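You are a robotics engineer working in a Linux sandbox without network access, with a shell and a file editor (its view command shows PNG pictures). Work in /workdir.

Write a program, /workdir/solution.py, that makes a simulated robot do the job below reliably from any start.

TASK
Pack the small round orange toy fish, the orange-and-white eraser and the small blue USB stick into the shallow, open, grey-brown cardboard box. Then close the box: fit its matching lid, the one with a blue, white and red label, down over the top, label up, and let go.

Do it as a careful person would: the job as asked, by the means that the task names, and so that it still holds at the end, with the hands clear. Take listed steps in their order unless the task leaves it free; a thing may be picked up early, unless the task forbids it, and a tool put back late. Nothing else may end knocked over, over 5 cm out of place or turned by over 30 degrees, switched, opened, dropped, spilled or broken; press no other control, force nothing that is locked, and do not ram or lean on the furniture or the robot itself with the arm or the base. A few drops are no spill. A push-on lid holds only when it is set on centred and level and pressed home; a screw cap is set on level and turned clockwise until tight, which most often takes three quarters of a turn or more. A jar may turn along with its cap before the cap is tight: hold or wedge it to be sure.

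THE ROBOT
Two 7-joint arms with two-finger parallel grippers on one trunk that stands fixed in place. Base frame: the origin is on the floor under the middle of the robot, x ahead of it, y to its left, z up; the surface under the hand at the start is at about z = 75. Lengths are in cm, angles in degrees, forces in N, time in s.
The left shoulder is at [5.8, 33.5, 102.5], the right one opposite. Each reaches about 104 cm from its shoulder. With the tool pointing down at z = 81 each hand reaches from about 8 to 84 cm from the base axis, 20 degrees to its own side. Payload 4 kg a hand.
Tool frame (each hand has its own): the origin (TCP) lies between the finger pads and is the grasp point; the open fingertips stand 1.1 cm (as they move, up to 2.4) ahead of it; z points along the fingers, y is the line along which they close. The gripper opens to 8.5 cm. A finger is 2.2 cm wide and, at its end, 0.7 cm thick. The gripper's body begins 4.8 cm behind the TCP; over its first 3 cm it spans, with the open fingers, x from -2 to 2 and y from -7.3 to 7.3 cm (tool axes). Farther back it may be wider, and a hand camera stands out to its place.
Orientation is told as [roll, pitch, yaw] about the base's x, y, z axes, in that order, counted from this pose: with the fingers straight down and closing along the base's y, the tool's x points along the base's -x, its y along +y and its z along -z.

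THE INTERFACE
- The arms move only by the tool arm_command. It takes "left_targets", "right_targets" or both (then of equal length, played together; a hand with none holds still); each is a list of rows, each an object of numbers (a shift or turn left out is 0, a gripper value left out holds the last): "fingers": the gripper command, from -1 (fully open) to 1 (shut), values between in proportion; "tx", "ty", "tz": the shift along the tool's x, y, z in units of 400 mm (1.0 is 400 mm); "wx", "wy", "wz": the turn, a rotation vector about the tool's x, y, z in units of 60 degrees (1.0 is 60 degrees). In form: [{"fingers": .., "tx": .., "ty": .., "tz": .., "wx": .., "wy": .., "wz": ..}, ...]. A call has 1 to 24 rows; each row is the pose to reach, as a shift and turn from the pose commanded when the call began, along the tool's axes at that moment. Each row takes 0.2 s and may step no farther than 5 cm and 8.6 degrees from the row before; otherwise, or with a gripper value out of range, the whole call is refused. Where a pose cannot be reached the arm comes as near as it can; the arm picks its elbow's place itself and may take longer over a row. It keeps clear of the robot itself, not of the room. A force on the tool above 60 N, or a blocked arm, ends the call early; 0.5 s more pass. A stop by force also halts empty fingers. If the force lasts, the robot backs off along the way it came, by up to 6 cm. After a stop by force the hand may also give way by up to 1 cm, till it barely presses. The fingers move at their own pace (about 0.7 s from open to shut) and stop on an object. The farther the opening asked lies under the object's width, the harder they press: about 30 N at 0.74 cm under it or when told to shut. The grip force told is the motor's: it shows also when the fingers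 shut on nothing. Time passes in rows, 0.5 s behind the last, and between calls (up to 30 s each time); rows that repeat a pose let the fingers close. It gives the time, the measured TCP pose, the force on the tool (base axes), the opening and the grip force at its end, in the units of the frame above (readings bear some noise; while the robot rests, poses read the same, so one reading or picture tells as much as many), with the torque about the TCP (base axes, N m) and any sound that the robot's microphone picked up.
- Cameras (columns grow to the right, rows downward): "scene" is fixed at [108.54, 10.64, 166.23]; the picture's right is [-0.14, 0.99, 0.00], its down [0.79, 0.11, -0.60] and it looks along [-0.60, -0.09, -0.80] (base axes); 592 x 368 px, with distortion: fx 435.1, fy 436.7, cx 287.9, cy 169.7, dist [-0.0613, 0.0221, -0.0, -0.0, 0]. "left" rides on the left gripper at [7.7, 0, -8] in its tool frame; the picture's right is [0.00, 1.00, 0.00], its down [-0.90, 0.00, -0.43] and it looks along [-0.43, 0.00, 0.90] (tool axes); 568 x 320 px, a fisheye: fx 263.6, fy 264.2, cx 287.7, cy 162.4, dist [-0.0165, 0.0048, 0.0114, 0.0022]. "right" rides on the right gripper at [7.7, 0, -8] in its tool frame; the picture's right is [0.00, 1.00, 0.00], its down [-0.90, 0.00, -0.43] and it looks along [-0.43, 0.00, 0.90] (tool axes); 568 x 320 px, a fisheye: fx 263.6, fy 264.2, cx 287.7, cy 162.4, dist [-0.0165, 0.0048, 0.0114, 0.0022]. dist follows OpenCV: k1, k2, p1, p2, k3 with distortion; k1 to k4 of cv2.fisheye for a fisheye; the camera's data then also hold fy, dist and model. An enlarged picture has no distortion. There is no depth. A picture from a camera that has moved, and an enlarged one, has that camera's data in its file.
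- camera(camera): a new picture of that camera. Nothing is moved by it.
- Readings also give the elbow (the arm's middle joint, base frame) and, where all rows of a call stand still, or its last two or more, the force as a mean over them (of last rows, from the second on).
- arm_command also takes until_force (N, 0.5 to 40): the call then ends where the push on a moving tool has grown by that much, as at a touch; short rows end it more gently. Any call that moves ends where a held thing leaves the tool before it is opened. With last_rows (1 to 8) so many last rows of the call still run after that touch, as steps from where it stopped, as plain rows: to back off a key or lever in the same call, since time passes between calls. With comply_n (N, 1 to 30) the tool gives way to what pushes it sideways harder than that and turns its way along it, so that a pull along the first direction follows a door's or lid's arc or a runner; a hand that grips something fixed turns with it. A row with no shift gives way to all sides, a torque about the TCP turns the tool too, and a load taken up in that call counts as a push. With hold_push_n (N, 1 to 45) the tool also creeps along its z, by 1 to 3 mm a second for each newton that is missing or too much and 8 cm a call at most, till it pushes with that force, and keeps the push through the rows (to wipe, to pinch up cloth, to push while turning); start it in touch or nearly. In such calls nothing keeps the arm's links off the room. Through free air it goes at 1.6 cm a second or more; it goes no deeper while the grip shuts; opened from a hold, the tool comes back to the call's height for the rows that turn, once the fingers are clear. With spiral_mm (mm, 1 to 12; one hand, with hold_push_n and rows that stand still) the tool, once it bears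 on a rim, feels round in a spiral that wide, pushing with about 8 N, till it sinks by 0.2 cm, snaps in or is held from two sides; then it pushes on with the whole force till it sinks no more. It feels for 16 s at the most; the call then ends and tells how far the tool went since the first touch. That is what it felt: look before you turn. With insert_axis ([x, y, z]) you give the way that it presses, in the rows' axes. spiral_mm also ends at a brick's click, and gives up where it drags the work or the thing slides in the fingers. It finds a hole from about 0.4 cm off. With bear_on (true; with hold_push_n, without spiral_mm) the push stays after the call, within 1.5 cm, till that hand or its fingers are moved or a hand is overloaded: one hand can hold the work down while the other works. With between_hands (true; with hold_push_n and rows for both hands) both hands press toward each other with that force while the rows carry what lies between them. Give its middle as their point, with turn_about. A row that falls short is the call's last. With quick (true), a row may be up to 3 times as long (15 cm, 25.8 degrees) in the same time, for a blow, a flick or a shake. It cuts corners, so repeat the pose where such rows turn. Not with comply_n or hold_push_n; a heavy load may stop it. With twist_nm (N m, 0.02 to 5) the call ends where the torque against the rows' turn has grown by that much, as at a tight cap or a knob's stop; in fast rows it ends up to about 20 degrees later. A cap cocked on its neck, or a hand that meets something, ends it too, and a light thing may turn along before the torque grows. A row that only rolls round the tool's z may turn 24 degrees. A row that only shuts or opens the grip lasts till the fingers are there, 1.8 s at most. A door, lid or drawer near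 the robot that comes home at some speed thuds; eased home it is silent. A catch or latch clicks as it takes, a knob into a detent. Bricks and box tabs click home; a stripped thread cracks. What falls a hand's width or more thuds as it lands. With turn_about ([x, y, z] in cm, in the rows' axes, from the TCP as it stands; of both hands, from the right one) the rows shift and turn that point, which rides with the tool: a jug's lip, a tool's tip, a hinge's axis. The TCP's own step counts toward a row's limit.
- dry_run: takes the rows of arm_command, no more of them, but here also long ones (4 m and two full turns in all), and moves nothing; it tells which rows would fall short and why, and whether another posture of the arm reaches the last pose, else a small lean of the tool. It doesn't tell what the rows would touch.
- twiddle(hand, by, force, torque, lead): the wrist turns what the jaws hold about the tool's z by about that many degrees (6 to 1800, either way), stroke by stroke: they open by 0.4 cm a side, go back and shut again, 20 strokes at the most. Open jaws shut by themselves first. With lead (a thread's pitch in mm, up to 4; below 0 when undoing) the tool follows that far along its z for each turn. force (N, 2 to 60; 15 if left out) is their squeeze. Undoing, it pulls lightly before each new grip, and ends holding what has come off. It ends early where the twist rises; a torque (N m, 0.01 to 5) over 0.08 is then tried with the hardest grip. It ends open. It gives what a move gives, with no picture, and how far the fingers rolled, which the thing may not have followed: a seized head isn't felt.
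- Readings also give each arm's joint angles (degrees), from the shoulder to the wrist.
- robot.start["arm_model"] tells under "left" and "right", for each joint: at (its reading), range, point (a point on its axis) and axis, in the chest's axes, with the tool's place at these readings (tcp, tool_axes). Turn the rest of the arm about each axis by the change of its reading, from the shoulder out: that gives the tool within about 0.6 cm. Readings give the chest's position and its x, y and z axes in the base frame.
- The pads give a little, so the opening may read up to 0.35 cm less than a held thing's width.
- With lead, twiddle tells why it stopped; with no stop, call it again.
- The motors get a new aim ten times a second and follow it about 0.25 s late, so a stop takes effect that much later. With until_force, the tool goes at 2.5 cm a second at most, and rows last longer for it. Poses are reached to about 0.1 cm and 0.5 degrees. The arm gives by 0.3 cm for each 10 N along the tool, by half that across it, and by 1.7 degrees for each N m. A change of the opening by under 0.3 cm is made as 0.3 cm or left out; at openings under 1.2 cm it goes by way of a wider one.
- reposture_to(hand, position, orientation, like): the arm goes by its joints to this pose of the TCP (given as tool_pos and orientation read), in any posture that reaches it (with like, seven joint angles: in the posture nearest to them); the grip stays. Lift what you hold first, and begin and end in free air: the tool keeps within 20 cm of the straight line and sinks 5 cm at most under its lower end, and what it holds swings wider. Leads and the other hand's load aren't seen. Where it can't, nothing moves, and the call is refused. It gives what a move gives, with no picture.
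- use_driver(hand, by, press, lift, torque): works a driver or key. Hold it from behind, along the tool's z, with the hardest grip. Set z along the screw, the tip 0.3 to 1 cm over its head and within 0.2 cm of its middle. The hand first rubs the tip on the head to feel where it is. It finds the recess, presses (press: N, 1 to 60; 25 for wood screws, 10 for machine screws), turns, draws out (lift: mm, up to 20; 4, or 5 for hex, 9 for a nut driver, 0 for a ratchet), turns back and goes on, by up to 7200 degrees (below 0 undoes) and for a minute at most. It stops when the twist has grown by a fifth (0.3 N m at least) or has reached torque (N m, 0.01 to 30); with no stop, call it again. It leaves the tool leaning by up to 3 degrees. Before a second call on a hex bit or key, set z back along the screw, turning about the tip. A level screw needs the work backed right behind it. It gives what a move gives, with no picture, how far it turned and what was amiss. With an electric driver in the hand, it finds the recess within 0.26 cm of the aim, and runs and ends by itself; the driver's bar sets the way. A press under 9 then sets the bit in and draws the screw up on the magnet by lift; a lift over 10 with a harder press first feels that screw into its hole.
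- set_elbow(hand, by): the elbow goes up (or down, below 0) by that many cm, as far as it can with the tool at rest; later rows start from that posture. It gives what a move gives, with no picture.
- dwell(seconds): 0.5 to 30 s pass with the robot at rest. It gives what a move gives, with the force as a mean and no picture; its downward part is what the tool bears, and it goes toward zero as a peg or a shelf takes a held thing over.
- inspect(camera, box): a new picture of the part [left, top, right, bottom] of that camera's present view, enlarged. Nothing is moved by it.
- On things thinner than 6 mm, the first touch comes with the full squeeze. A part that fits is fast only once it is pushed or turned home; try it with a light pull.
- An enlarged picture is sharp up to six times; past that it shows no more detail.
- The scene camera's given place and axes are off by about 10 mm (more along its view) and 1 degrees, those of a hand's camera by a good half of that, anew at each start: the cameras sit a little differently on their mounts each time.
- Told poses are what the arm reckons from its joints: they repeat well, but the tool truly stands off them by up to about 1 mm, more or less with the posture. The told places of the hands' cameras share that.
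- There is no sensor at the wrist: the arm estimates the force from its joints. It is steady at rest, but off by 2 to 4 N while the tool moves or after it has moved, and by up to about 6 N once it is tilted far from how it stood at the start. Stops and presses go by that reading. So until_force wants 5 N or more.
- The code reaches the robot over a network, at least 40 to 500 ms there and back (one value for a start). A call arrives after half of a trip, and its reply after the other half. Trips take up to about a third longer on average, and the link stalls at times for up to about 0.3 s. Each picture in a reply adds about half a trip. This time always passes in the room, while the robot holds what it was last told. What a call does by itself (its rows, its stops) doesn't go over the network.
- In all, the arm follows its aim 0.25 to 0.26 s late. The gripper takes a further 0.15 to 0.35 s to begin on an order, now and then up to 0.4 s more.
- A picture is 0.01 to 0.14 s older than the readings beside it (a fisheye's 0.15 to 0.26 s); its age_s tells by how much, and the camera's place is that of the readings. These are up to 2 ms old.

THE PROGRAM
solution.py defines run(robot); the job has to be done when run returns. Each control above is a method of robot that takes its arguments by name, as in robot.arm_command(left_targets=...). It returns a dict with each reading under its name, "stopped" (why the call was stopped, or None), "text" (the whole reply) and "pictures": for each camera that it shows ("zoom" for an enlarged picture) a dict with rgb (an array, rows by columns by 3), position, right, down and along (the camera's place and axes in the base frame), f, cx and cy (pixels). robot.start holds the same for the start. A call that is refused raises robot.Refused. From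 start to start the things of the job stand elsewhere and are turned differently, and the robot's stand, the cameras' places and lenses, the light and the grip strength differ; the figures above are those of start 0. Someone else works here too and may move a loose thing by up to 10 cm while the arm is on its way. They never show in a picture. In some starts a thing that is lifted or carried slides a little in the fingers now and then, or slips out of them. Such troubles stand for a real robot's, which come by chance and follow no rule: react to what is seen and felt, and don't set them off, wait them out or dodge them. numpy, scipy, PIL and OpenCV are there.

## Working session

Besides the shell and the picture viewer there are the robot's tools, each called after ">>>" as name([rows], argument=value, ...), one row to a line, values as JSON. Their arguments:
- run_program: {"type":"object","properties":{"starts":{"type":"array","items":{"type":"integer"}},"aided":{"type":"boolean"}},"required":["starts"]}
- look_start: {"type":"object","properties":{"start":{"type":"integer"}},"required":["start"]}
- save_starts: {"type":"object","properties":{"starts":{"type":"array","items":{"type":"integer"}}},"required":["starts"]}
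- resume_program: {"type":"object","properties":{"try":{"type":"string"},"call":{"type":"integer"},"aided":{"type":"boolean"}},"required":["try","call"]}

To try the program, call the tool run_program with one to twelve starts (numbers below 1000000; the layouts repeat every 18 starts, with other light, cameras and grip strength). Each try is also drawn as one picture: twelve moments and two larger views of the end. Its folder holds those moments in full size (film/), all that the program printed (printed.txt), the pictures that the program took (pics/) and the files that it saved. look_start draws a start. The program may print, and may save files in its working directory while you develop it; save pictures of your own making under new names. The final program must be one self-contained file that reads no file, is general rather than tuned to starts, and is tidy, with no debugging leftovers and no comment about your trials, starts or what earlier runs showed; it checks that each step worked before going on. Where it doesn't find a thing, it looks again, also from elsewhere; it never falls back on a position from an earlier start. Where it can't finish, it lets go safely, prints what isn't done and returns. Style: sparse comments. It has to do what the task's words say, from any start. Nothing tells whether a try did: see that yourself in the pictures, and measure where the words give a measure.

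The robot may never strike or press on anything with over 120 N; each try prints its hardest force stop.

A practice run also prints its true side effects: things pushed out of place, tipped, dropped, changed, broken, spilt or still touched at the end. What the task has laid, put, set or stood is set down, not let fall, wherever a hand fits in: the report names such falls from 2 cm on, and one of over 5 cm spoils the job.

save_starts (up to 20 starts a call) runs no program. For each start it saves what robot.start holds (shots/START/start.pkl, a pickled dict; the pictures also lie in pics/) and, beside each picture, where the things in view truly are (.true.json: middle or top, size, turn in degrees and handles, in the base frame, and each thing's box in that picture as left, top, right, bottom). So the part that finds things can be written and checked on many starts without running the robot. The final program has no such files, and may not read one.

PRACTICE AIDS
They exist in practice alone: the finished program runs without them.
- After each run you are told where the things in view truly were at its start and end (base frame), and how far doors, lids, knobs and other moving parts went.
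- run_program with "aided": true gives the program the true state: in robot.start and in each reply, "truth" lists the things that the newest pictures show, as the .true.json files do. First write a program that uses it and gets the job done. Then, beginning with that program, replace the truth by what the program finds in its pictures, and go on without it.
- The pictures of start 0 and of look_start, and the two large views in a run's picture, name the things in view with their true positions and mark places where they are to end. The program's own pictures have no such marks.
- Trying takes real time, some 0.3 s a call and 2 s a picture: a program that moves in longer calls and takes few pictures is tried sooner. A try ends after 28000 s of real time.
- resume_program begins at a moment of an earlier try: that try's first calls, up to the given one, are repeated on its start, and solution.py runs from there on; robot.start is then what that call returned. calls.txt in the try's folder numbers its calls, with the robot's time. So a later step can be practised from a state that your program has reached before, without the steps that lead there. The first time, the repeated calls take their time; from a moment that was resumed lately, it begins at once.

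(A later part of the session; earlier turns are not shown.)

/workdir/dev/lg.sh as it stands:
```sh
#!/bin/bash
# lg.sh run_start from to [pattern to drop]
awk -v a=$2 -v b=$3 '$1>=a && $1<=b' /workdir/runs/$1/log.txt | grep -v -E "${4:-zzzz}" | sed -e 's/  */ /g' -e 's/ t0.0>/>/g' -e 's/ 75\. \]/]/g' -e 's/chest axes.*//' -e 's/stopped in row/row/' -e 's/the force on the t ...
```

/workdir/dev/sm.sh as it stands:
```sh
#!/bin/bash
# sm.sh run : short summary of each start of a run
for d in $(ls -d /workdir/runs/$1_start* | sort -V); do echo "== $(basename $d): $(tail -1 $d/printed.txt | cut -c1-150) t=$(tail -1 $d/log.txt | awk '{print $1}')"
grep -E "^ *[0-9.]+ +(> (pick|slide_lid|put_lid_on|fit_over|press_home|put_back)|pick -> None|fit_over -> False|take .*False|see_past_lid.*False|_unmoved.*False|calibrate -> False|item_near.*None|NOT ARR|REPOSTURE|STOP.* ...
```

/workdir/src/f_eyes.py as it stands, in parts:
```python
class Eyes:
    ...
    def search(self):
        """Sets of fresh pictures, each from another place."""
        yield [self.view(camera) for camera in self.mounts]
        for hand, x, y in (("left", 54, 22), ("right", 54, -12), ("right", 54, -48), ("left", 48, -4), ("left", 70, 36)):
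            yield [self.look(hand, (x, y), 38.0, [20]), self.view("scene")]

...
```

>>> run_program(starts=[106,108,109,110,111,112,113,114,115,116], aided=true)

```text
start 106: the program ran to its end; ended at 286 s after 142 calls; force stops 0; side effects: none; picture: runs/021_start106/film.png
truly, at the start (base frame, cm): toy fish middle [62.7, -8.3, 76.5], turned 83.0 degrees; flat cardboard box middle [55.4, 5.5, 76.9], turned 176.0 degrees; eraser middle [55.4, 33.9, 75.6], turned 57.0 degrees; usb stick middle [72.1, 33.3, 75.4], turned -70.0 degrees; cardboard box lid middle [57.5, -45.6, 75.9], turned 3.0 degrees; spare power adapter middle [57.0, 23.0, 77.6], turned -90.0 degrees; patch lead plug middle [69.7, 24.8, 75.5], turned -171.0 degrees; cassette middle [71.5, -10.0, 75.6], turned -87.0 degrees; patch lead middle [69.3, 12.9, 75.3]; recorder record key middle [75.5, 13.4, 80.6], slid to -0.0 (shut 0.0, open 0.3); recorder play key middle [75.5, 10.7, 80.6], slid to -0.0 (shut 0.0, open 0.3); patch lead plug middle [68.1, 0.7, 75.5], turned -11.0 degrees; recorder rewind key middle [75.5, 8.0, 80.6], slid to -0.0 (shut 0.0, open 0.3); rechargeable battery middle [78.0, -29.3, 76.1], turned -90.0 degrees; recorder stop key middle [75.5, 2.6, 80.6], slid to -0.0 (shut 0.0, open 0.3); recorder forward key middle [75.5, 5.3, 80.6], slid to -0.0 (shut 0.0, open 0.3)
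truly, at the end (base frame, cm): flat cardboard box middle [56.4, 6.2, 76.9], turned 176.0 degrees; cardboard box lid middle [56.3, 6.1, 78.1], turned -4.0 degrees; studio headphones middle [48.2, 69.5, 79.2], turned -66.0 degrees; pencil middle [69.0, -70.0, 75.4], turned -87.0 degrees; wireless headset middle [70.7, 75.4, 79.0], turned -66.0 degrees
truly, parts that move: recorder record key slides from 0 (shut) to 3 (open) mm: -0 at the start, -0 to -0 on the way, -0 at the end; recorder play key slides from 0 (shut) to 3 (open) mm: -0 at the start, -0 to -0 on the way, -0 at the end; recorder rewind key slides from 0 (shut) to 3 (open) mm: -0 at the start, -0 to -0 on the way, -0 at the end; recorder stop key slides from 0 (shut) to 3 (open) mm: -0 at the start, -0 to -0 on the way, -0 at the end; recorder forward key slides from 0 (shut) to 3 (open) mm: -0 at the start, -0 to -0 on the way, -0 at the end; notebook cover turns from 0 (shut) to 178 (open) degrees: -0 at the start, -0 to -0 on the way, -0 at the end; right spring contact slides from 0 (shut) to 3 (open) mm: -0 at the start, -0 to -0 on the way, -0 at the end; left spring contact slides from 0 (shut) to 3 (open) mm: -0 at the start, -0 to -0 on the way, -0 at the end
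Done.

start 108: the program ran to its end; ended at 230 s after 114 calls; force stops 0; side effects: none; picture: runs/021_start108/film.png
truly, at the start (base frame, cm): toy fish middle [60.3, 0.2, 76.5], turned -140.0 degrees; flat cardboard box middle [46.8, 3.4, 76.9], turned 107.0 degrees; eraser middle [60.9, 8.7, 75.6], turned 120.0 degrees; usb stick middle [72.1, 38.3, 75.4], turned -70.0 degrees; cardboard box lid middle [49.2, -36.7, 75.9], turned 107.0 degrees; spare power adapter middle [57.0, 28.0, 77.6], turned -90.0 degrees; patch lead plug middle [69.7, 29.8, 75.5], turned -171.0 degrees; recorder record key middle [75.5, 18.4, 80.6], slid to -0.0 (shut 0.0, open 0.3); patch lead middle [69.3, 17.9, 75.3]; recorder play key middle [75.5, 15.7, 80.6], slid to -0.0 (shut 0.0, open 0.3); recorder rewind key middle [75.5, 13.0, 80.6], slid to -0.0 (shut 0.0, open 0.3); cassette middle [71.5, -5.0, 75.6], turned -87.0 degrees; recorder forward key middle [75.5, 10.3, 80.6], slid to -0.0 (shut 0.0, open 0.3); recorder stop key middle [75.5, 7.6, 80.6], slid to -0.0 (shut 0.0, open 0.3); patch lead plug middle [68.1, 5.7, 75.5], turned -11.0 degrees
truly, at the end (base frame, cm): flat cardboard box middle [47.9, 2.5, 76.9], turned 107.0 degrees; cardboard box lid middle [47.9, 2.6, 78.1], turned 107.0 degrees; studio headphones middle [48.2, 74.5, 79.2], turned -66.0 degrees; pencil middle [69.0, -65.0, 75.4], turned -87.0 degrees; wireless headset middle [70.7, 80.4, 79.0], turned -66.0 degrees; spare power adapter middle [57.0, 28.0, 77.6], turned -90.0 degrees
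truly, parts that move: recorder record key slides from 0 (shut) to 3 (open) mm: -0 at the start, -0 to -0 on the way, -0 at the end; recorder play key slides from 0 (shut) to 3 (open) mm: -0 at the start, -0 to -0 on the way, -0 at the end; recorder rewind key slides from 0 (shut) to 3 (open) mm: -0 at the start, -0 to -0 on the way, -0 at the end; recorder forward key slides from 0 (shut) to 3 (open) mm: -0 at the start, -0 to -0 on the way, -0 at the end; recorder stop key slides from 0 (shut) to 3 (open) mm: -0 at the start, -0 to -0 on the way, -0 at the end; right spring contact slides from 0 (shut) to 3 (open) mm: -0 at the start, -0 to -0 on the way, -0 at the end; recorder lid turns from 0 (shut) to 95 (open) degrees: -0 at the start, -0 to -0 on the way, -0 at the end; tape head slides from 0 (shut) to 3 (open) mm: -0 at the start, -0 to -0 on the way, -0 at the end
Done.

start 109: the program ran to its end; ended at 245 s after 140 calls; force stops 0; side effects: none; picture: runs/021_start109/film.png
truly, at the start (base frame, cm): toy fish middle [57.6, 4.6, 76.5], turned 180.0 degrees; flat cardboard box middle [53.0, -11.5, 76.9], turned 5.0 degrees; eraser middle [63.9, 11.4, 75.6], turned -150.0 degrees; usb stick middle [72.1, 38.3, 75.4], turned -70.0 degrees; cardboard box lid middle [49.2, -31.5, 75.9], turned 131.0 degrees; spare power adapter middle [57.0, 28.0, 77.6], turned -90.0 degrees; rechargeable battery middle [78.0, -24.3, 76.1], turned -90.0 degrees; rechargeable battery middle [78.0, -26.9, 76.1], turned -90.0 degrees; rechargeable battery middle [78.0, -29.5, 76.1], turned -90.0 degrees; patch lead plug middle [68.1, 5.7, 75.5], turned -11.0 degrees; cassette middle [71.5, -5.0, 75.6], turned -87.0 degrees; wooden tray middle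 [78.0, -28.0, 75.6], turned -90.0 degrees; rechargeable battery middle [78.0, -32.1, 76.1], turned -90.0 degrees; patch lead middle [69.3, 17.9, 75.3]; recorder rewind key middle [75.5, 13.0, 80.6], slid to -0.0 (shut 0.0, open 0.3); recorder play key middle [75.5, 15.7, 80.6], slid to -0.0 (shut 0.0, open 0.3)
truly, at the end (base frame, cm): flat cardboard box middle [54.0, -12.5, 76.9], turned 5.0 degrees; cardboard box lid middle [53.9, -12.5, 78.1], turned -175.0 degrees; studio headphones middle [48.2, 74.5, 79.2], turned -66.0 degrees; pencil middle [69.0, -65.0, 75.4], turned -87.0 degrees; spare power adapter middle [57.0, 28.0, 77.6], turned -90.0 degrees
truly, parts that move: recorder rewind key slides from 0 (shut) to 3 (open) mm: -0 at the start, -0 to -0 on the way, -0 at the end; recorder play key slides from 0 (shut) to 3 (open) mm: -0 at the start, -0 to -0 on the way, -0 at the end; recorder stop key slides from 0 (shut) to 3 (open) mm: -0 at the start, -0 to -0 on the way, -0 at the end; recorder forward key slides from 0 (shut) to 3 (open) mm: -0 at the start, -0 to -0 on the way, -0 at the end; recorder record key slides from 0 (shut) to 3 (open) mm: -0 at the start, -0 to -0 on the way, -0 at the end; recorder lid turns from 0 (shut) to 95 (open) degrees: -0 at the start, -0 to -0 on the way, -0 at the end; tape head slides from 0 (shut) to 3 (open) mm: -0 at the start, -0 to -0 on the way, -0 at the end; left spring contact slides from 0 (shut) to 3 (open) mm: -0 at the start, -0 to -0 on the way, -0 at the end
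Done.

start 110: the program ran to its end; ended at 244 s after 124 calls; force stops 0; side effects: none; picture: runs/021_start110/film.png
truly, at the start (base frame, cm): toy fish middle [42.6, 6.1, 76.5], turned -103.0 degrees; flat cardboard box middle [49.9, -14.0, 76.9], turned 42.0 degrees; eraser middle [49.5, 22.5, 75.6], turned -164.0 degrees; usb stick middle [72.1, 28.3, 75.4], turned -70.0 degrees; cardboard box lid middle [59.0, -37.8, 75.9], turned -2.0 degrees; spare power adapter middle [57.0, 18.0, 77.6], turned -90.0 degrees; cassette middle [71.5, -15.0, 75.6], turned -87.0 degrees; patch lead plug middle [68.1, -4.3, 75.5], turned -11.0 degrees; recorder stop key middle [75.5, -2.4, 80.6], slid to -0.0 (shut 0.0, open 0.3); patch lead middle [69.3, 7.9, 75.3]; recorder record key middle [75.5, 8.4, 80.6], slid to -0.0 (shut 0.0, open 0.3); rechargeable battery middle [78.0, -34.3, 76.1], turned -90.0 degrees; recorder forward key middle [75.5, 0.3, 80.6], slid to -0.0 (shut 0.0, open 0.3); recorder play key middle [75.5, 5.7, 80.6], slid to -0.0 (shut 0.0, open 0.3); patch lead plug middle [69.7, 19.8, 75.5], turned -171.0 degrees; recorder rewind key middle [75.5, 3.0, 80.6], slid to -0.0 (shut 0.0, open 0.3)
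truly, at the end (base frame, cm): flat cardboard box middle [51.2, -14.3, 76.9], turned 41.0 degrees; cardboard box lid middle [51.2, -14.2, 78.1], turned 41.0 degrees; studio headphones middle [48.2, 64.5, 79.2], turned -66.0 degrees; pencil middle [69.0, -75.0, 75.4], turned -87.0 degrees; sponge middle [74.0, -55.0, 76.6]
truly, parts that move: recorder stop key slides from 0 (shut) to 3 (open) mm: -0 at the start, -0 to -0 on the way, -0 at the end; recorder record key slides from 0 (shut) to 3 (open) mm: -0 at the start, -0 to -0 on the way, -0 at the end; recorder forward key slides from 0 (shut) to 3 (open) mm: -0 at the start, -0 to -0 on the way, -0 at the end; recorder play key slides from 0 (shut) to 3 (open) mm: -0 at the start, -0 to -0 on the way, -0 at the end; recorder rewind key slides from 0 (shut) to 3 (open) mm: -0 at the start, -0 to -0 on the way, -0 at the end; C6 piano key turns from 0 (shut) to 3 (open) degrees: -0 at the start, -0 to -0 on the way, -0 at the end; right spring contact slides from 0 (shut) to 3 (open) mm: -0 at the start, -0 to -0 on the way, -0 at the end; left spring contact slides from 0 (shut) to 3 (open) mm: -0 at the start, -0 to -0 on the way, -0 at the end
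Done.

start 111: the program ran to its end; ended at 239 s after 120 calls; force stops 0; side effects: none; picture: runs/021_start111/film.png
truly, at the start (base frame, cm): toy fish middle [47.1, 35.3, 76.5], turned 116.0 degrees; flat cardboard box middle [49.3, -19.3, 76.9], turned -101.0 degrees; eraser middle [60.3, 1.6, 75.6], turned 91.0 degrees; usb stick middle [72.1, 38.3, 75.4], turned -70.0 degrees; cardboard box lid middle [51.0, -40.8, 75.9], turned -24.0 degrees; spare power adapter middle [57.0, 28.0, 77.6], turned -90.0 degrees; rechargeable battery middle [78.0, -26.9, 76.1], turned -90.0 degrees; rechargeable battery middle [78.0, -29.5, 76.1], turned -90.0 degrees; rechargeable battery middle [78.0, -24.3, 76.1], turned -90.0 degrees; rechargeable battery middle [78.0, -32.1, 76.1], turned -90.0 degrees; wooden tray middle [78.0, -28.0, 75.6], turned -90.0 degrees; sponge middle [74.0, -45.0, 76.6]; patch lead middle [69.3, 17.9, 75.3]; patch lead plug middle [68.1, 5.7, 75.5], turned -11.0 degrees; recorder play key middle [75.5, 15.7, 80.6], slid to -0.0 (shut 0.0, open 0.3); recorder record key middle [75.5, 18.4, 80.6], slid to -0.0 (shut 0.0, open 0.3)
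truly, at the end (base frame, cm): flat cardboard box middle [50.3, -18.3, 76.9], turned -101.0 degrees; usb stick middle [48.9, -15.0, 75.8], turned 70.0 degrees; cardboard box lid middle [50.3, -18.3, 78.1], turned -101.0 degrees; studio headphones middle [48.2, 74.5, 79.2], turned -66.0 degrees; pencil middle [69.0, -65.0, 75.4], turned -87.0 degrees; wireless headset middle [70.7, 80.4, 79.0], turned -66.0 degrees; spare power adapter middle [57.0, 28.0, 77.6], turned -90.0 degrees
truly, parts that move: recorder play key slides from 0 (shut) to 3 (open) mm: -0 at the start, -0 to -0 on the way, -0 at the end; recorder record key slides from 0 (shut) to 3 (open) mm: -0 at the start, -0 to -0 on the way, -0 at the end; right spring contact slides from 0 (shut) to 3 (open) mm: -0 at the start, -0 to -0 on the way, -0 at the end; recorder stop key slides from 0 (shut) to 3 (open) mm: -0 at the start, -0 to -0 on the way, -0 at the end; recorder forward key slides from 0 (shut) to 3 (open) mm: -0 at the start, -0 to -0 on the way, -0 at the end; recorder rewind key slides from 0 (shut) to 3 (open) mm: -0 at the start, -0 to -0 on the way, -0 at the end; tape head slides from 0 (shut) to 3 (open) mm: -0 at the start, -0 to -0 on the way, -0 at the end; recorder lid turns from 0 (shut) to 95 (open) degrees: -0 at the start, -0 to -0 on the way, -0 at the end
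Done.

start 112: the program ran to its end; ended at 360 s after 148 calls; force stops 0; side effects: none; picture: runs/021_start112/film.png
truly, at the start (base frame, cm): toy fish middle [47.6, -3.1, 76.5], turned 120.0 degrees; flat cardboard box middle [57.6, -28.4, 76.9], turned 126.0 degrees; eraser middle [63.4, -10.0, 75.6], turned -13.0 degrees; usb stick middle [77.1, 28.3, 75.4], turned -70.0 degrees; cardboard box lid middle [63.7, -57.1, 75.9], turned 87.0 degrees; spare power adapter middle [62.0, 18.0, 77.6], turned -90.0 degrees; recorder rewind key middle [80.5, 3.0, 80.6], slid to -0.0 (shut 0.0, open 0.3); recorder forward key middle [80.5, 0.3, 80.6], slid to -0.0 (shut 0.0, open 0.3); recorder play key middle [80.5, 5.7, 80.6], slid to -0.0 (shut 0.0, open 0.3); patch lead plug middle [73.1, -4.3, 75.5], turned -11.0 degrees; recorder stop key middle [80.5, -2.4, 80.6], slid to -0.0 (shut 0.0, open 0.3); recorder record key middle [80.5, 8.4, 80.6], slid to -0.0 (shut 0.0, open 0.3); patch lead middle [74.3, 7.9, 75.3]; patch lead plug middle [74.7, 19.8, 75.5], turned -171.0 degrees; cassette middle [76.5, -15.0, 75.6], turned -87.0 degrees; recorder lid middle [87.7, 3.0, 80.8], turned to -0.0 degrees (shut 0.0, open 95.0)
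truly, at the end (base frame, cm): toy fish middle [63.8, -32.6, 76.9], turned 35.0 degrees; flat cardboard box middle [58.9, -28.6, 76.9], turned 126.0 degrees; eraser middle [58.4, -25.2, 76.0], turned -14.0 degrees; cardboard box lid middle [58.8, -28.6, 78.1], turned 126.0 degrees; studio headphones middle [53.2, 64.5, 79.2], turned -66.0 degrees
truly, parts that move: recorder rewind key slides from 0 (shut) to 3 (open) mm: -0 at the start, -0 to -0 on the way, -0 at the end; recorder forward key slides from 0 (shut) to 3 (open) mm: -0 at the start, -0 to -0 on the way, -0 at the end; recorder play key slides from 0 (shut) to 3 (open) mm: -0 at the start, -0 to -0 on the way, -0 at the end; recorder stop key slides from 0 (shut) to 3 (open) mm: -0 at the start, -0 to -0 on the way, -0 at the end; recorder record key slides from 0 (shut) to 3 (open) mm: -0 at the start, -0 to -0 on the way, -0 at the end; recorder lid turns from 0 (shut) to 95 (open) degrees: -0 at the start, -0 to -0 on the way, -0 at the end; notebook cover turns from 0 (shut) to 178 (open) degrees: -0 at the start, -0 to -0 on the way, -0 at the end; tape head slides from 0 (shut) to 3 (open) mm: -0 at the start, -0 to -0 on the way, -0 at the end
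Done.

start 113: the program ran to its end; ended at 229 s after 117 calls; force stops 0; side effects: none; picture: runs/021_start113/film.png
truly, at the start (base frame, cm): toy fish middle [54.9, 0.3, 76.5], turned -166.0 degrees; flat cardboard box middle [54.3, -17.4, 76.9], turned 179.0 degrees; eraser middle [63.4, 27.8, 75.6], turned 24.0 degrees; usb stick middle [72.1, 28.3, 75.4], turned -70.0 degrees; cardboard box lid middle [51.0, -37.2, 75.9], turned 5.0 degrees; spare power adapter middle [57.0, 18.0, 77.6], turned -90.0 degrees; cassette middle [71.5, -15.0, 75.6], turned -87.0 degrees; patch lead middle [69.3, 7.9, 75.3]; patch lead plug middle [69.7, 19.8, 75.5], turned -171.0 degrees; recorder record key middle [75.5, 8.4, 80.6], slid to -0.0 (shut 0.0, open 0.3); recorder play key middle [75.5, 5.7, 80.6], slid to -0.0 (shut 0.0, open 0.3); patch lead plug middle [68.1, -4.3, 75.5], turned -11.0 degrees; recorder rewind key middle [75.5, 3.0, 80.6], slid to -0.0 (shut 0.0, open 0.3); recorder forward key middle [75.5, 0.3, 80.6], slid to -0.0 (shut 0.0, open 0.3); recorder stop key middle [75.5, -2.4, 80.6], slid to -0.0 (shut 0.0, open 0.3); rechargeable battery middle [78.0, -34.3, 76.1], turned -90.0 degrees
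truly, at the end (base frame, cm): flat cardboard box middle [55.2, -16.2, 76.9], turned 178.0 degrees; cardboard box lid middle [55.1, -16.3, 78.1], turned -1.0 degrees; studio headphones middle [48.2, 64.5, 79.2], turned -66.0 degrees; wireless headset middle [70.7, 70.4, 79.0], turned -66.0 degrees; pencil middle [69.0, -75.0, 75.4], turned -87.0 degrees; sponge middle [74.0, -55.0, 76.6]
truly, parts that move: recorder record key slides from 0 (shut) to 3 (open) mm: -0 at the start, -0 to -0 on the way, -0 at the end; recorder play key slides from 0 (shut) to 3 (open) mm: -0 at the start, -0 to -0 on the way, -0 at the end; recorder rewind key slides from 0 (shut) to 3 (open) mm: -0 at the start, -0 to -0 on the way, -0 at the end; recorder forward key slides from 0 (shut) to 3 (open) mm: -0 at the start, -0 to -0 on the way, -0 at the end; recorder stop key slides from 0 (shut) to 3 (open) mm: -0 at the start, -0 to -0 on the way, -0 at the end; C6 piano key turns from 0 (shut) to 3 (open) degrees: -0 at the start, -0 to -0 on the way, -0 at the end; B5 piano key turns from 0 (shut) to 3 (open) degrees: -0 at the start, -0 to -0 on the way, -0 at the end; A5 piano key turns from 0 (shut) to 3 (open) degrees: -0 at the start, -0 to -0 on the way, -0 at the end
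Done.

start 114: the program ran to its end; ended at 241 s after 128 calls; force stops 0; side effects: none; picture: runs/021_start114/film.png
truly, at the start (base frame, cm): toy fish middle [63.5, 24.8, 76.5], turned -15.0 degrees; flat cardboard box middle [59.4, -16.4, 76.9], turned 83.0 degrees; eraser middle [55.6, 11.5, 75.6], turned -10.0 degrees; usb stick middle [77.1, 28.3, 75.4], turned -70.0 degrees; cardboard box lid middle [51.4, -60.3, 75.9], turned 107.0 degrees; spare power adapter middle [62.0, 18.0, 77.6], turned -90.0 degrees; patch lead middle [74.3, 7.9, 75.3]; patch lead plug middle [73.1, -4.3, 75.5], turned -11.0 degrees; patch lead plug middle [74.7, 19.8, 75.5], turned -171.0 degrees; recorder record key middle [80.5, 8.4, 80.6], slid to -0.0 (shut 0.0, open 0.3); recorder play key middle [80.5, 5.7, 80.6], slid to -0.0 (shut 0.0, open 0.3); recorder rewind key middle [80.5, 3.0, 80.6], slid to -0.0 (shut 0.0, open 0.3); recorder forward key middle [80.5, 0.3, 80.6], slid to -0.0 (shut 0.0, open 0.3); recorder stop key middle [80.5, -2.4, 80.6], slid to -0.0 (shut 0.0, open 0.3)
truly, at the end (base frame, cm): flat cardboard box middle [60.5, -15.3, 76.9], turned 82.0 degrees; eraser middle [61.3, -19.1, 76.0], turned -13.0 degrees; usb stick middle [63.4, -14.1, 75.8], turned 26.0 degrees; cardboard box lid middle [60.4, -15.3, 78.1], turned 82.0 degrees; studio headphones middle [53.2, 64.5, 79.2], turned -66.0 degrees; vape pen middle [50.9, 83.2, 75.6], turned 68.0 degrees; vape mouthpiece middle [55.9, 81.2, 75.6], turned 68.0 degrees; headphone cable middle [44.3, 85.0, 65.5]
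truly, parts that move: recorder record key slides from 0 (shut) to 3 (open) mm: -0 at the start, -0 to -0 on the way, -0 at the end; recorder play key slides from 0 (shut) to 3 (open) mm: -0 at the start, -0 to -0 on the way, -0 at the end; recorder rewind key slides from 0 (shut) to 3 (open) mm: -0 at the start, -0 to -0 on the way, -0 at the end; recorder forward key slides from 0 (shut) to 3 (open) mm: -0 at the start, -0 to -0 on the way, -0 at the end; recorder stop key slides from 0 (shut) to 3 (open) mm: -0 at the start, -0 to -0 on the way, -0 at the end; notebook cover turns from 0 (shut) to 178 (open) degrees: -0 at the start, -0 to -0 on the way, -0 at the end; recorder lid turns from 0 (shut) to 95 (open) degrees: -0 at the start, -0 to -0 on the way, -0 at the end; tape head slides from 0 (shut) to 3 (open) mm: -0 at the start, -0 to -0 on the way, -0 at the end
Done.

start 115: the program ran to its end; ended at 246 s after 137 calls; force stops 0; side effects: none; picture: runs/021_start115/film.png
truly, at the start (base frame, cm): toy fish middle [41.5, 24.7, 76.5], turned -99.0 degrees; flat cardboard box middle [52.7, -5.2, 76.9], turned -136.0 degrees; eraser middle [48.8, 23.6, 75.6], turned -135.0 degrees; usb stick middle [72.1, 33.3, 75.4], turned -70.0 degrees; cardboard box lid middle [52.7, -30.7, 75.9], turned -51.0 degrees; cassette middle [71.5, -10.0, 75.6], turned -87.0 degrees; patch lead plug middle [68.1, 0.7, 75.5], turned -11.0 degrees; recorder stop key middle [75.5, 2.6, 80.6], slid to -0.0 (shut 0.0, open 0.3); spare power adapter middle [57.0, 23.0, 77.6], turned -90.0 degrees; recorder forward key middle [75.5, 5.3, 80.6], slid to -0.0 (shut 0.0, open 0.3); recorder rewind key middle [75.5, 8.0, 80.6], slid to -0.0 (shut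 0.0, open 0.3); rechargeable battery middle [78.0, -29.3, 76.1], turned -90.0 degrees; recorder play key middle [75.5, 10.7, 80.6], slid to -0.0 (shut 0.0, open 0.3); microphone plug middle [82.6, -7.5, 75.6], turned -90.0 degrees; rechargeable battery middle [78.0, -31.9, 76.1], turned -90.0 degrees; patch lead middle [69.3, 12.9, 75.3]
truly, at the end (base frame, cm): flat cardboard box middle [54.1, -5.4, 76.9], turned -136.0 degrees; cardboard box lid middle [54.0, -5.4, 78.1], turned 44.0 degrees; studio headphones middle [48.2, 69.5, 79.2], turned -66.0 degrees; pencil middle [69.0, -70.0, 75.4], turned -87.0 degrees; sponge middle [74.0, -50.0, 76.6]
truly, parts that move: recorder stop key slides from 0 (shut) to 3 (open) mm: -0 at the start, -0 to -0 on the way, -0 at the end; recorder forward key slides from 0 (shut) to 3 (open) mm: -0 at the start, -0 to -0 on the way, -0 at the end; recorder rewind key slides from 0 (shut) to 3 (open) mm: -0 at the start, -0 to -0 on the way, -0 at the end; recorder play key slides from 0 (shut) to 3 (open) mm: -0 at the start, -0 to -0 on the way, -0 at the end; recorder record key slides from 0 (shut) to 3 (open) mm: -0 at the start, -0 to -0 on the way, -0 at the end; recorder lid turns from 0 (shut) to 95 (open) degrees: -0 at the start, -0 to -0 on the way, -0 at the end; tape head slides from 0 (shut) to 3 (open) mm: -0 at the start, -0 to -0 on the way, -0 at the end
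Done.

start 116: the program ran to its end; ended at 300 s after 137 calls; force stops 0; side effects: none; picture: runs/021_start116/film.png
truly, at the start (base frame, cm): toy fish middle [54.8, 31.0, 76.5], turned -122.0 degrees; flat cardboard box middle [58.3, -0.6, 76.9], turned 79.0 degrees; eraser middle [58.3, 13.3, 75.6], turned -30.0 degrees; usb stick middle [72.1, 33.3, 75.4], turned -70.0 degrees; cardboard box lid middle [54.3, -45.2, 75.9], turned 46.0 degrees; spare power adapter middle [57.0, 23.0, 77.6], turned -90.0 degrees
truly, at the end (base frame, cm): flat cardboard box middle [59.5, 0.2, 76.9], turned 78.0 degrees; cardboard box lid middle [59.4, 0.2, 78.1], turned 78.0 degrees; studio headphones middle [48.2, 69.5, 79.2], turned -66.0 degrees; pencil middle [69.0, -70.0, 75.4], turned -87.0 degrees
truly, parts that move: notebook cover turns from 0 (shut) to 178 (open) degrees: -0 at the start, -0 to -0 on the way, -0 at the end; right spring contact slides from 0 (shut) to 3 (open) mm: -0 at the start, -0 to -0 on the way, -0 at the end; left spring contact slides from 0 (shut) to 3 (open) mm: -0 at the start, -0 to -0 on the way, -0 at the end; recorder stop key slides from 0 (shut) to 3 (open) mm: -0 at the start, -0 to -0 on the way, -0 at the end; recorder forward key slides from 0 (shut) to 3 (open) mm: -0 at the start, -0 to -0 on the way, -0 at the end; recorder rewind key slides from 0 (shut) to 3 (open) mm: -0 at the start, -0 to -0 on the way, -0 at the end; recorder play key slides from 0 (shut) to 3 (open) mm: -0 at the start, -0 to -0 on the way, -0 at the end; recorder record key slides from 0 (shut) to 3 (open) mm: -0 at the start, -0 to -0 on the way, -0 at the end
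Done.
```

```bash
cd /workdir; dev/sm.sh 021; grep -hE "SHORT|TWISTED|NOT ARR" runs/021_*/log.txt | cut -c1-200 | head -20; grep -h -B1 lid_under runs/021_*/log.txt | grep -o "sh\[.*\|lid_under.*" | paste - -
```

```text
== 021_start106: Done. t=279.6
58:pick right toy fish ; 90:pick left eraser ; 107:pick left eraser ; 134:pick left USB stick ; 183:slide_lid [; 210:put_lid_on 1]; 232:fit_over ; 253:press_home []; 
== 021_start108: Done. t=223.9
49:pick left toy fish ; 78:pick left eraser ; 107:pick left USB stick ; 154:put_lid_on 0]; 177:fit_over ; 199:press_home []; 
== 021_start109: Done. t=240.7
48:pick left toy fish ; 70:pick left eraser ; 81:SLIP; 83: NOT ARRIVED left ; 90:pick left eraser ; 118:pick left USB stick ; 162:slide_lid [; 188:put_lid_on 1]; 206:fit_over ; 227:press_home []; 
== 021_start110: Done. t=237.6
52:pick left toy fish ; 80:pick left eraser ; 109:pick left USB stick ; 156:slide_lid [; 180:put_lid_on 1]; 201:fit_over ; 223:press_home []; 
== 021_start111: Done. t=234.6
54:pick left toy fish ; 92:pick right eraser ; 126:pick left USB stick ; 174:put_lid_on 0]; 197:fit_over ; 221:press_home []; 
== 021_start112: Done. t=355.0
9:REPOST; 86:pick right toy fish ; 120:pick right eraser ; 157:pick left USB stick ; 216:slide_lid [; 247:slide_lid [; 284:put_lid_on 0]; 310:fit_over ; 339:press_home []; 
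== 021_start113: Done. t=223.3
59:pick right toy fish ; 92:pick left eraser ; 122:pick left USB stick ; 168:put_lid_on 1]; 188:fit_over ; 209:press_home []; 
== 021_start114: Done. t=235.9
48:pick left toy fish ; 81:pick right eraser ; 111:pick left USB stick ; 157:slide_lid [; 181:put_lid_on 0]; 201:fit_over ; 223:press_home []; 
== 021_start115: Done. t=239.7
46:pick left toy fish ; 71:pick left eraser ; 86:pick left eraser ; 114:pick left USB stick ; 158:slide_lid [; 185:put_lid_on 1]; 205:fit_over ; 226:press_home []; 
== 021_start116: Done. t=293.3
67:pick left toy fish ; 102:pick left eraser ; 132:pick left USB stick ; 183:slide_lid [; 216:put_lid_on 0]; 240:fit_over ; 266:press_home []; 
  83.1  NOT ARRIVED left <[ 56.45 -10.63  83.83] y46.2 t0.0> <[60.48  1.16 83.74] y33.4 t0.3> q[23.6, 55.7, -16.0, 57.9, 14.4, 68.3, 108.3]
sh[0.8] sl0.015  good)	lid_under [ right] -> True
sh[0.47] sl0.023  good)	lid_under [ right] -> True
sh[0.75] sl0.017  good)	lid_under [ right] -> True
sh[0.02] sl0.280  BAD)	lid_under [ right] -> False
sh[0.65] sl0.021  good)	lid_under [ right] -> True
sh[0.65] sl0.021  good)	lid_under [ right] -> True
sh[0.63] sl0.024  good)	lid_under [ right] -> True
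sh[0.74] sl0.036  good)	lid_under [ right] -> True
```

```bash
cd /workdir; for n in fish eraser usb; do echo $n; grep -h "TRUTH $n" runs/0{17,19,20,21}_*/log.txt | python3 -c "
import sys,re,collections
C=collections.Counter()
for l in sys.stdin:
    x,y,z,yaw,t=map(float,re.search(r'\[([-\d.]+), ([-\d.]+), ([-\d.]+)\], ([-\d.]+), (\d+)',l).groups())
    if 78<z<86: C[(z,int(t))]+=1
print(sorted(C.items()))"; done; W=200 dev/lg.sh 021_start109 68 92 'ROUGH|find_item|ASKEW|locate|FULL'; W=160 dev/lg.sh 021_start112 214 250 'ROUGH|find_item|ASKEW|locate|FULL|KNOWN'
```

```text
fish
[((82.7, 0), 3), ((82.7, 1), 1), ((82.7, 4), 1), ((82.8, 0), 9), ((82.8, 1), 8), ((82.8, 3), 5), ((82.9, 0), 1), ((82.9, 1), 2), ((82.9, 2), 1), ((82.9, 5), 1), ((83.0, 0), 1), ((83.0, 5), 1)]
eraser
[((81.6, 3), 1), ((81.6, 4), 1), ((81.7, 0), 1), ((81.7, 4), 1), ((81.8, 0), 7), ((81.8, 1), 4), ((81.8, 4), 1), ((81.9, 0), 14), ((81.9, 1), 1), ((82.0, 0), 2), ((82.1, 5), 1), ((82.3, 12), 1), ((82.3, 13), 1)]
usb
[((81.3, 88), 1), ((81.5, 90), 1), ((81.6, 90), 1), ((81.7, 90), 5), ((81.8, 89), 1), ((81.8, 90), 4), ((81.9, 90), 6), ((82.0, 90), 1), ((82.0, 91), 1), ((82.3, 78), 1), ((82.5, 78), 2), ((82.5, 79), 1), ((82.6, 78), 1), ((82.7, 78), 1), ((82.8, 67), 1), ((83.0, 65), 2), ((83.2, 66), 2)]
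 70.3 item_near [ eraser [64.14 11.84]] -> S([64.82 11.93] y-150 m0.5)
 70.3 > pick [ left eraser S([64.82 11.93] y-150 m0.5)]
 70.3 plan_pick [ left eraser S([64.82 11.93] y-150 m0.5) <[ 53.01 -11.44] y5.1> []] -> G(<[64.82 11.93 77.53] y30.1> o3.5 2.3)
 73.1 plan_pick [ left eraser S([64.85 12.07] y-150 m0.7) <[ 53.01 -11.44] y5.1> []] -> G(<[63.98 11.58 77.53] y21.7> o3.9 2.3)
 78.3 grip call 45: w 2.19,8.52 f 36.5,0.1
 79.9 pick -> G(<[63.98 11.58 77.53] y21.7> o3.9 2.3)
 79.9 > place [ left eraser G(<[63.98 11.58 77.53] y21.7> o3.9 2.3)]
 81.3 plan_place [ left eraser G(<[63.98 11.58 77.53] y21.7> o3.9 2.3) <[ 53.01 -11.44] y5.1> toy fish=S([ 48.5 -14.41] y-87 m0.6) 0.90] -> <[ 56.45 -10.63 77.83] y46.2>
 81.3 STOP call 47: row 4 (left hand): the held thing left the tool; the commanded pose is now the measured one L[60.48, 1.16, 83.74] R[36.95, -60.95, 100.02] w0.0,8.52
 83.1 NOT ARRIVED left <[ 56.45 -10.63 83.83] y46.2> <[60.48 1.16 83.74] y33.4 t0.3> q[23.6, 55.7, -16.0, 57.9, 14.4, 68.3, 108.3]
 83.1 place -> None
 85.7 TRUTH eraser ([61.8, 5.9, 75.6], -154.0, 0)
 85.7 packed toy fish=S([ 48.57 -14.37] y-85 m0.8)
 90.0 item_near [ eraser [60.48 1.16 83.74]] -> S([62.72 6.43] y-153 m0.5)
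 90.0 > pick [ left eraser S([62.72 6.43] y-153 m0.5)]
 90.0 plan_pick [ left eraser S([62.72 6.43] y-153 m0.5) <[ 53.03 -11.44] y5.0> []] -> G(<[62.72 6.43 77.53] y26.6> o4.7 2.3)
 216.4 plan_lid [ <[ 63.69 -57.23] y87.3> <[ 57.65 -28.46] y126.4> [] 0] -> [0 [<[ 63.69 -57.23] y117.3> <[ 49.69 -47.23] y117.3>]]
 216.4 > slide_lid [ [<[ 63.69 -57.23] y117.3> <[ 49.69 -47.23] y117.3>]]
 222.7 lid_unmoved [ [right]] -> True
 224.9 STOP call 88: row 8 (right hand): the force on the tool changed by as much as was asked; the commanded pose now l L[36.67, 60.91, 100.18] R[63.78, -57.27
 227.6 touch_lid [ right -137.53] -> 76.78
 227.6 TRUTH lid ([64.2, -66.3, 75.9], 89.0, 0)
 227.6 fit_block [[vright30] <[ 63.69 -57.21] y87.2> LID HELD] -> Fit(<[ 63.7 -57.16 74.99] y87.5 t0.1> sh[0.02] sl0.280 BAD)
 227.6 lid_under [ right] -> False
 227.6 slide_lid -> None
 247.8 plan_lid [ <[ 64.17 -66.46] y88.9> <[ 57.67 -28.48] y126.4> [] 1] -> [0 [<[ 50.17 -50.46] y88.9> <[ 50.17 -50.46] y118.9>]]
 247.8 > slide_lid [ [<[ 50.17 -50.46] y88.9> <[ 50.17 -50.46] y118.9>]]
```

```bash
cd /workdir && wc -l src/*.py && cat src/g_pack.py src/h_close.py
```

```text
  121 src/a_head.py
   85 src/b_view.py
  268 src/c_find.py
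  197 src/d_arms.py
  187 src/e_plan.py
  174 src/f_eyes.py
   96 src/g_pack.py
   83 src/g_zhold.py
  167 src/h_close.py
 1378 total
class Packer:
    """Puts the small things into the box, one hand at a time."""

    def __init__(self, arms, eyes):
        self.arms, self.eyes = arms, eyes
        self.blocked = []

    def pack(self, item):
        arms, eyes = self.arms, self.eyes
        for _ in range(6):
            seen = eyes.find_item(item)
            if seen is None:
                return
            eyes.spots[item] = seen.p
            if eyes.in_box(seen.p):
                eyes.packed[item] = seen
                return
            hand = eyes.last_view.camera
            grasp = self.pick(hand, item, seen)
            if grasp is None:
                continue
            try:
                self.place(hand, item, grasp)
            finally:
                if arms.holds(hand):
                    self.set_down(hand, grasp.tool, np.inf)
                    self.blocked.append(grasp.tool)
                    eyes.spots[item] = seen.p
            eyes.check_box(hand)
            if item in eyes.packed:
                return

    def pick(self, hand, item, seen):
        """Grip the item after a last look from just above it; gives the grasp if it holds."""
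        arms, eyes = self.arms, self.eyes
        views = [eyes.last_view]
        for _ in range(3):
            grid = Grid.around(seen.p, 14, 0.2)
            clutter = Clutter(views, grid, grid.covered(seen.pose, item.room, 0.7), 0.8)
            grasp = plan_pick(arms, hand, item, seen, clutter, eyes.box, self.blocked)
            if grasp is None:
                return None
            above = arms.drawn_in(hand, grasp.tool.shifted(7 * UP))
            if len(views) > 1 and apart(above.p, arms.aim[hand].p) < 1.5 and abs(wrap(above.yaw - arms.aim[hand].yaw)) < 25:
                break
            if not arms.travel(hand, above):
                self.blocked.append(grasp.tool)
                return None
            views = [views[-1], eyes.view(hand)]
            grid = Grid.around(seen.p, 8, 0.08)
            found = item_patches(views[-1], item, grid, grid.covered(eyes.box, BOX, 0.5))
            seen = next((again for again in found if apart(again.p, seen.p) < 2 and again.misfit < 4), None)
            if seen is None:
                self.blocked.append(grasp.tool)
                return None
        if arms.glide(hand, above, width=grasp.opening) and arms.lower(hand, grasp.tool, 0.4) < 0.4:
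            if arms.reading["stopped"]:
                arms.move(hand, arms.aim[hand].shifted(0.15 * UP))
            arms.shut(hand)
            if 0.6 * grasp.width < arms.width(hand) < grasp.width + 1.0:
                return grasp
            arms.release(hand, grasp.opening)
        self.blocked.append(grasp.tool)
        arms.move(hand, above)
        return None

    def place(self, hand, item, grasp):
        """Carry the item to the box and set it down there, unless it slips out on the way."""
        arms, eyes = self.arms, self.eyes
        arms.move(hand, arms.drawn_in(hand, arms.aim[hand].shifted(6.3 * UP)), step=2.0)
        for margin in (0.9, 1.4, 2.0, 3.0):
            tool = plan_place(arms, hand, item, grasp, eyes.box, eyes.packed, margin)
            if tool is None:
                return
            rise = max(6.0, TABLE + BOX[2] + 3.0 - tool(grasp.body)[:, 2].min())
            arrived = arms.holds(hand) and arms.glide(hand, tool.shifted(rise * UP), step=3.0)
            eyes.spots[item] = arms.pose(hand).p
            if not arms.holds(hand):
                return
            if arrived and eyes.box_unmoved(hand) and self.set_down(hand, tool, 2.0):
                return
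            eyes.find_box(hand)

    def set_down(self, hand, tool, leeway):
        """Lower the hand until the item touches, and let go if that is within leeway of the expected height."""
        arms = self.arms
        if apart(arms.aim[hand].p, tool.p) > 0.5:
            arms.travel(hand, arms.drawn_in(hand, tool.shifted(7 * UP)))
        above = arms.aim[hand]
        down = arms.lower(hand, tool, min(leeway, 1.0)) < leeway or not arms.holds(hand)
        if down:
            arms.release(hand, min(OPEN, arms.width(hand) + 1.0))
        arms.move(hand, above, step=2.0)
        return down


class Closer:
    """Brings the lid to the box between both hands and fits it on."""

    def __init__(self, arms, eyes):
        self.arms, self.eyes = arms, eyes
        self.clutter = self.rest = self.home = None

    def close(self):
        eyes, barred, slides = self.eyes, [], 0
        for _ in range(12):
            eyes.find_lid()
            if self.seated():
                if self.press_home():
                    return
                if self.seated():
                    continue
            if eyes.lid.p[2] == TABLE or self.clutter is None:
                self.survey()
            axis, slide = plan_lid(self.arms, eyes.lid, eyes.box, self.clutter, barred, slides)
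            if axis is None:
                raise GiveUp("there is no room to take the lid with both hands")
            if slide:
                self.slide_lid(slide)
                slides += 1
            elif not self.put_lid_on(axis):
                barred.append(axis)
        raise GiveUp("the lid would not go on")

    def seated(self):
        return abs(self.eyes.lid.p[2] - SEATED) < 0.4 and self.eyes.lid.tilt < 2.0

    def survey(self):
        """Measure the box and map what else stands around it and the lid."""
        eyes, grid = self.eyes, Grid(*AREA, 0.25)
        views = [eyes.last_view] + [eyes.look("right", block.p, 38.0, [20]) for block in (eyes.lid, eyes.box)]
        eyes.find_box("right")
        known = grid.covered(eyes.lid, LID, 1.5) | grid.covered(eyes.box, BOX, 2.2)
        self.clutter = Clutter(views + [eyes.last_view], grid, known, 2.5)

    def touch_lid(self, hand, yaw):
        """Set the open fingertips on the middle of the lid; gives the height of its top there."""
        arms, eyes = self.arms, self.eyes
        tool = tool_over(eyes.lid(LID[2] * UP), yaw, 0.0, OPEN, 0.0)
        arms.make_room_for(hand)
        if not arms.travel(hand, arms.drawn_in(hand, tool.shifted(10 * UP))) or not eyes.lid_unmoved([hand]):
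            return None
        arms.move(hand, tool.shifted(2 * UP))
        arms.lower(hand, tool.shifted(-1.0 * UP), 1.3, step=0.4)
        return arms.pose(hand).p[2] - tip_ahead(OPEN) if arms.reading["stopped"] else None

    def slide_lid(self, poses):
        """Drag the lid under the fingertips. It follows a turn only while it slides, so the hand circles."""
        arms, lid, goal = self.arms, self.eyes.lid, poses[-1]
        hand = arms.nearer_hand((lid.p + goal.p) / 2)
        top = self.touch_lid(hand, arms.yaw_for_roll(hand, lid.p, 100) - wrap(goal.yaw - lid.yaw) / 2)
        if top is None or abs(top - TABLE - LID[2]) > 0.5 or not self.eyes.lid_under(hand):
            return
        path = [arms.aim[hand].shifted(-0.4 * UP)] * 2
        for start, end in zip([lid] + poses, poses):
            now, twist = path[-1], 1.05 * wrap(end.yaw - start.yaw)
            count = 6 * int(np.ceil(abs(twist) / 14 - 0.1))
            for i in range(count + 1 if count else 0):
                path.append(Pose(now.p + WOBBLE * spin(60.0 * i)[:, 0], spin(twist * i / count) @ now.R))
            path += between(path[-1], Pose(now.p + end.p - start.p, path[-1].R), 1.5, 8.0, MID_YAW * SIDE[hand])
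        arms.follow({hand: path})
        self.eyes.lid = goal

    def press_home(self):
        """Press the lid down; it is home if its top then lies level, one thickness of card over the rim."""
        arms, eyes = self.arms, self.eyes
        hand = arms.nearer_hand(eyes.lid.p)
        yaws = [eyes.lid.yaw, eyes.lid.yaw + 180]
        top = self.touch_lid(hand, min(yaws, key=lambda yaw: abs(arms.wrist_roll(hand, eyes.lid.p, yaw) - 105)))
        home = top is not None and abs(top - LID[2] - SEATED) < 0.35
        if home:
            arms.move(hand, arms.aim[hand].shifted(-0.6 * UP), step=0.3, rest=2)
        eyes.find_lid()
        return home and self.seated()

    def put_lid_on(self, axis):
        """One go at taking the lid to the box; False if it can't be done with this hold."""
        arms, eyes = self.arms, self.eyes
        hover = clasp(clasp_frame(eyes.lid, axis).shifted(9 * UP), axis, CLASP_GAP)
        if not all(arms.travel(hand, arms.drawn_in(hand, hover[hand])) for hand in ("right", "left")):
            return False
        if not eyes.lid_unmoved(SIDE):
            return True
        frame, seat = clasp_frame(eyes.lid, axis), clasp_frame(eyes.box, axis)
        lifted = upright(frame, max(CARRY_Z, frame.p[2] + 2.5))
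        way = [frame, lifted, *between(lifted, upright(seat, CARRY_Z), 8.0, 20.0, 100.0)]
        if not arms.reachable({hand: [clasp(pose, axis, 0.0)[hand] for pose in way] for hand in SIDE}):
            return False
        if eyes.lid.p[2] == TABLE:
            self.rest = eyes.lid
        hold = Hold(arms, eyes, axis)
        try:
            if hold.take():
                hold.carry([lifted])
                self.deliver(hold)
        finally:
            if hold.firm() and not hold.set_on:
                self.put_back(hold)
            hold.let_go()
        return not hold.cramped

    def deliver(self, hold):
        eyes = self.eyes
        for _ in range(3):
            beside = hold.first_in_reach(self.beside_box(hold.axis), lambda pose: between(hold.frame, pose, 8.0, 20.0, 100.0))
            if beside is None or not hold.carry([beside], rest=2) or not hold.firm() or not self.see_past_lid(hold):
                return
            self.home = self.home or eyes.box
            hold.fit_over(clasp_frame(eyes.box, hold.axis).shifted(BOX[2] * UP), self.home.p)
            if hold.set_on or hold.cramped or not hold.firm():
                return
            hold.carry([upright(hold.frame, CARRY_Z)])

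    def beside_box(self, axis):
        """Places to hold the lid so that both cameras see a part of the box; those over the table come first."""
        seat = clasp_frame(self.eyes.box, axis)

        def cost(pose):
            strains = [strain(self.arms.stretch(hand, tool.p, tool.R)) for hand, tool in clasp(pose, axis, 0).items()]
            inland = self.clutter.grid.lookup(self.clutter.inland, [pose.p])[0]
            return pose.p[0] / 16 + min(max(strains), 8) / 2 + max(4 - inland, 0)

        return sorted((upright(seat.nudged([0, side * 7.0, 0, 0, 0, 0]), CARRY_Z) for side in (1, -1)), key=cost)

    def see_past_lid(self, hold):
        """Measure the held lid and the box in the same pictures, so that the cameras' errors cancel."""
        eyes = self.eyes
        views = [eyes.view(hand) for hand in SIDE]
        lid = fit_block(views, eyes.lid, LID, HELD)
        if not lid.good:
            return False
        hold.correct(lid.pose)
        for view in views:
            view.hide(lid.pose(rim_points(LID, LID[2])), 6)
        box = best_fit(fit_block(views, eyes.box, BOX, spread) for spread in (KNOWN, ROUGH))
        if box.good:
            eyes.box = box.pose
        return box.good

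    def put_back(self, hold):
        rest = clasp_frame(self.rest or self.eyes.lid, hold.axis)
        hold.carry([upright(pose, CARRY_Z) for pose in (hold.frame, rest)])
        hold.carry([upright(hold.frame, TABLE)], 0.6, until_force=6)


def run(robot):
    arms = Arms(robot)
    eyes = Eyes(robot, arms)
    packer, closed = Packer(arms, eyes), False
    try:
        eyes.get_bearings()
        for item in ITEMS * 2:
            if item not in eyes.packed:
                packer.pack(item)
        if len(eyes.packed) == len(ITEMS):
            Closer(arms, eyes).close()
            closed = True
    except (GiveUp, robot.Refused) as error:
        print(f"Stopped: {error}")
    for hand in SIDE:
        arms.park(hand)
    left = [f"the {item.name} is not packed" for item in ITEMS if item not in eyes.packed]
    print("Done." if closed else "Not done: " + "; ".join(left + ["the box is not closed."]))
```

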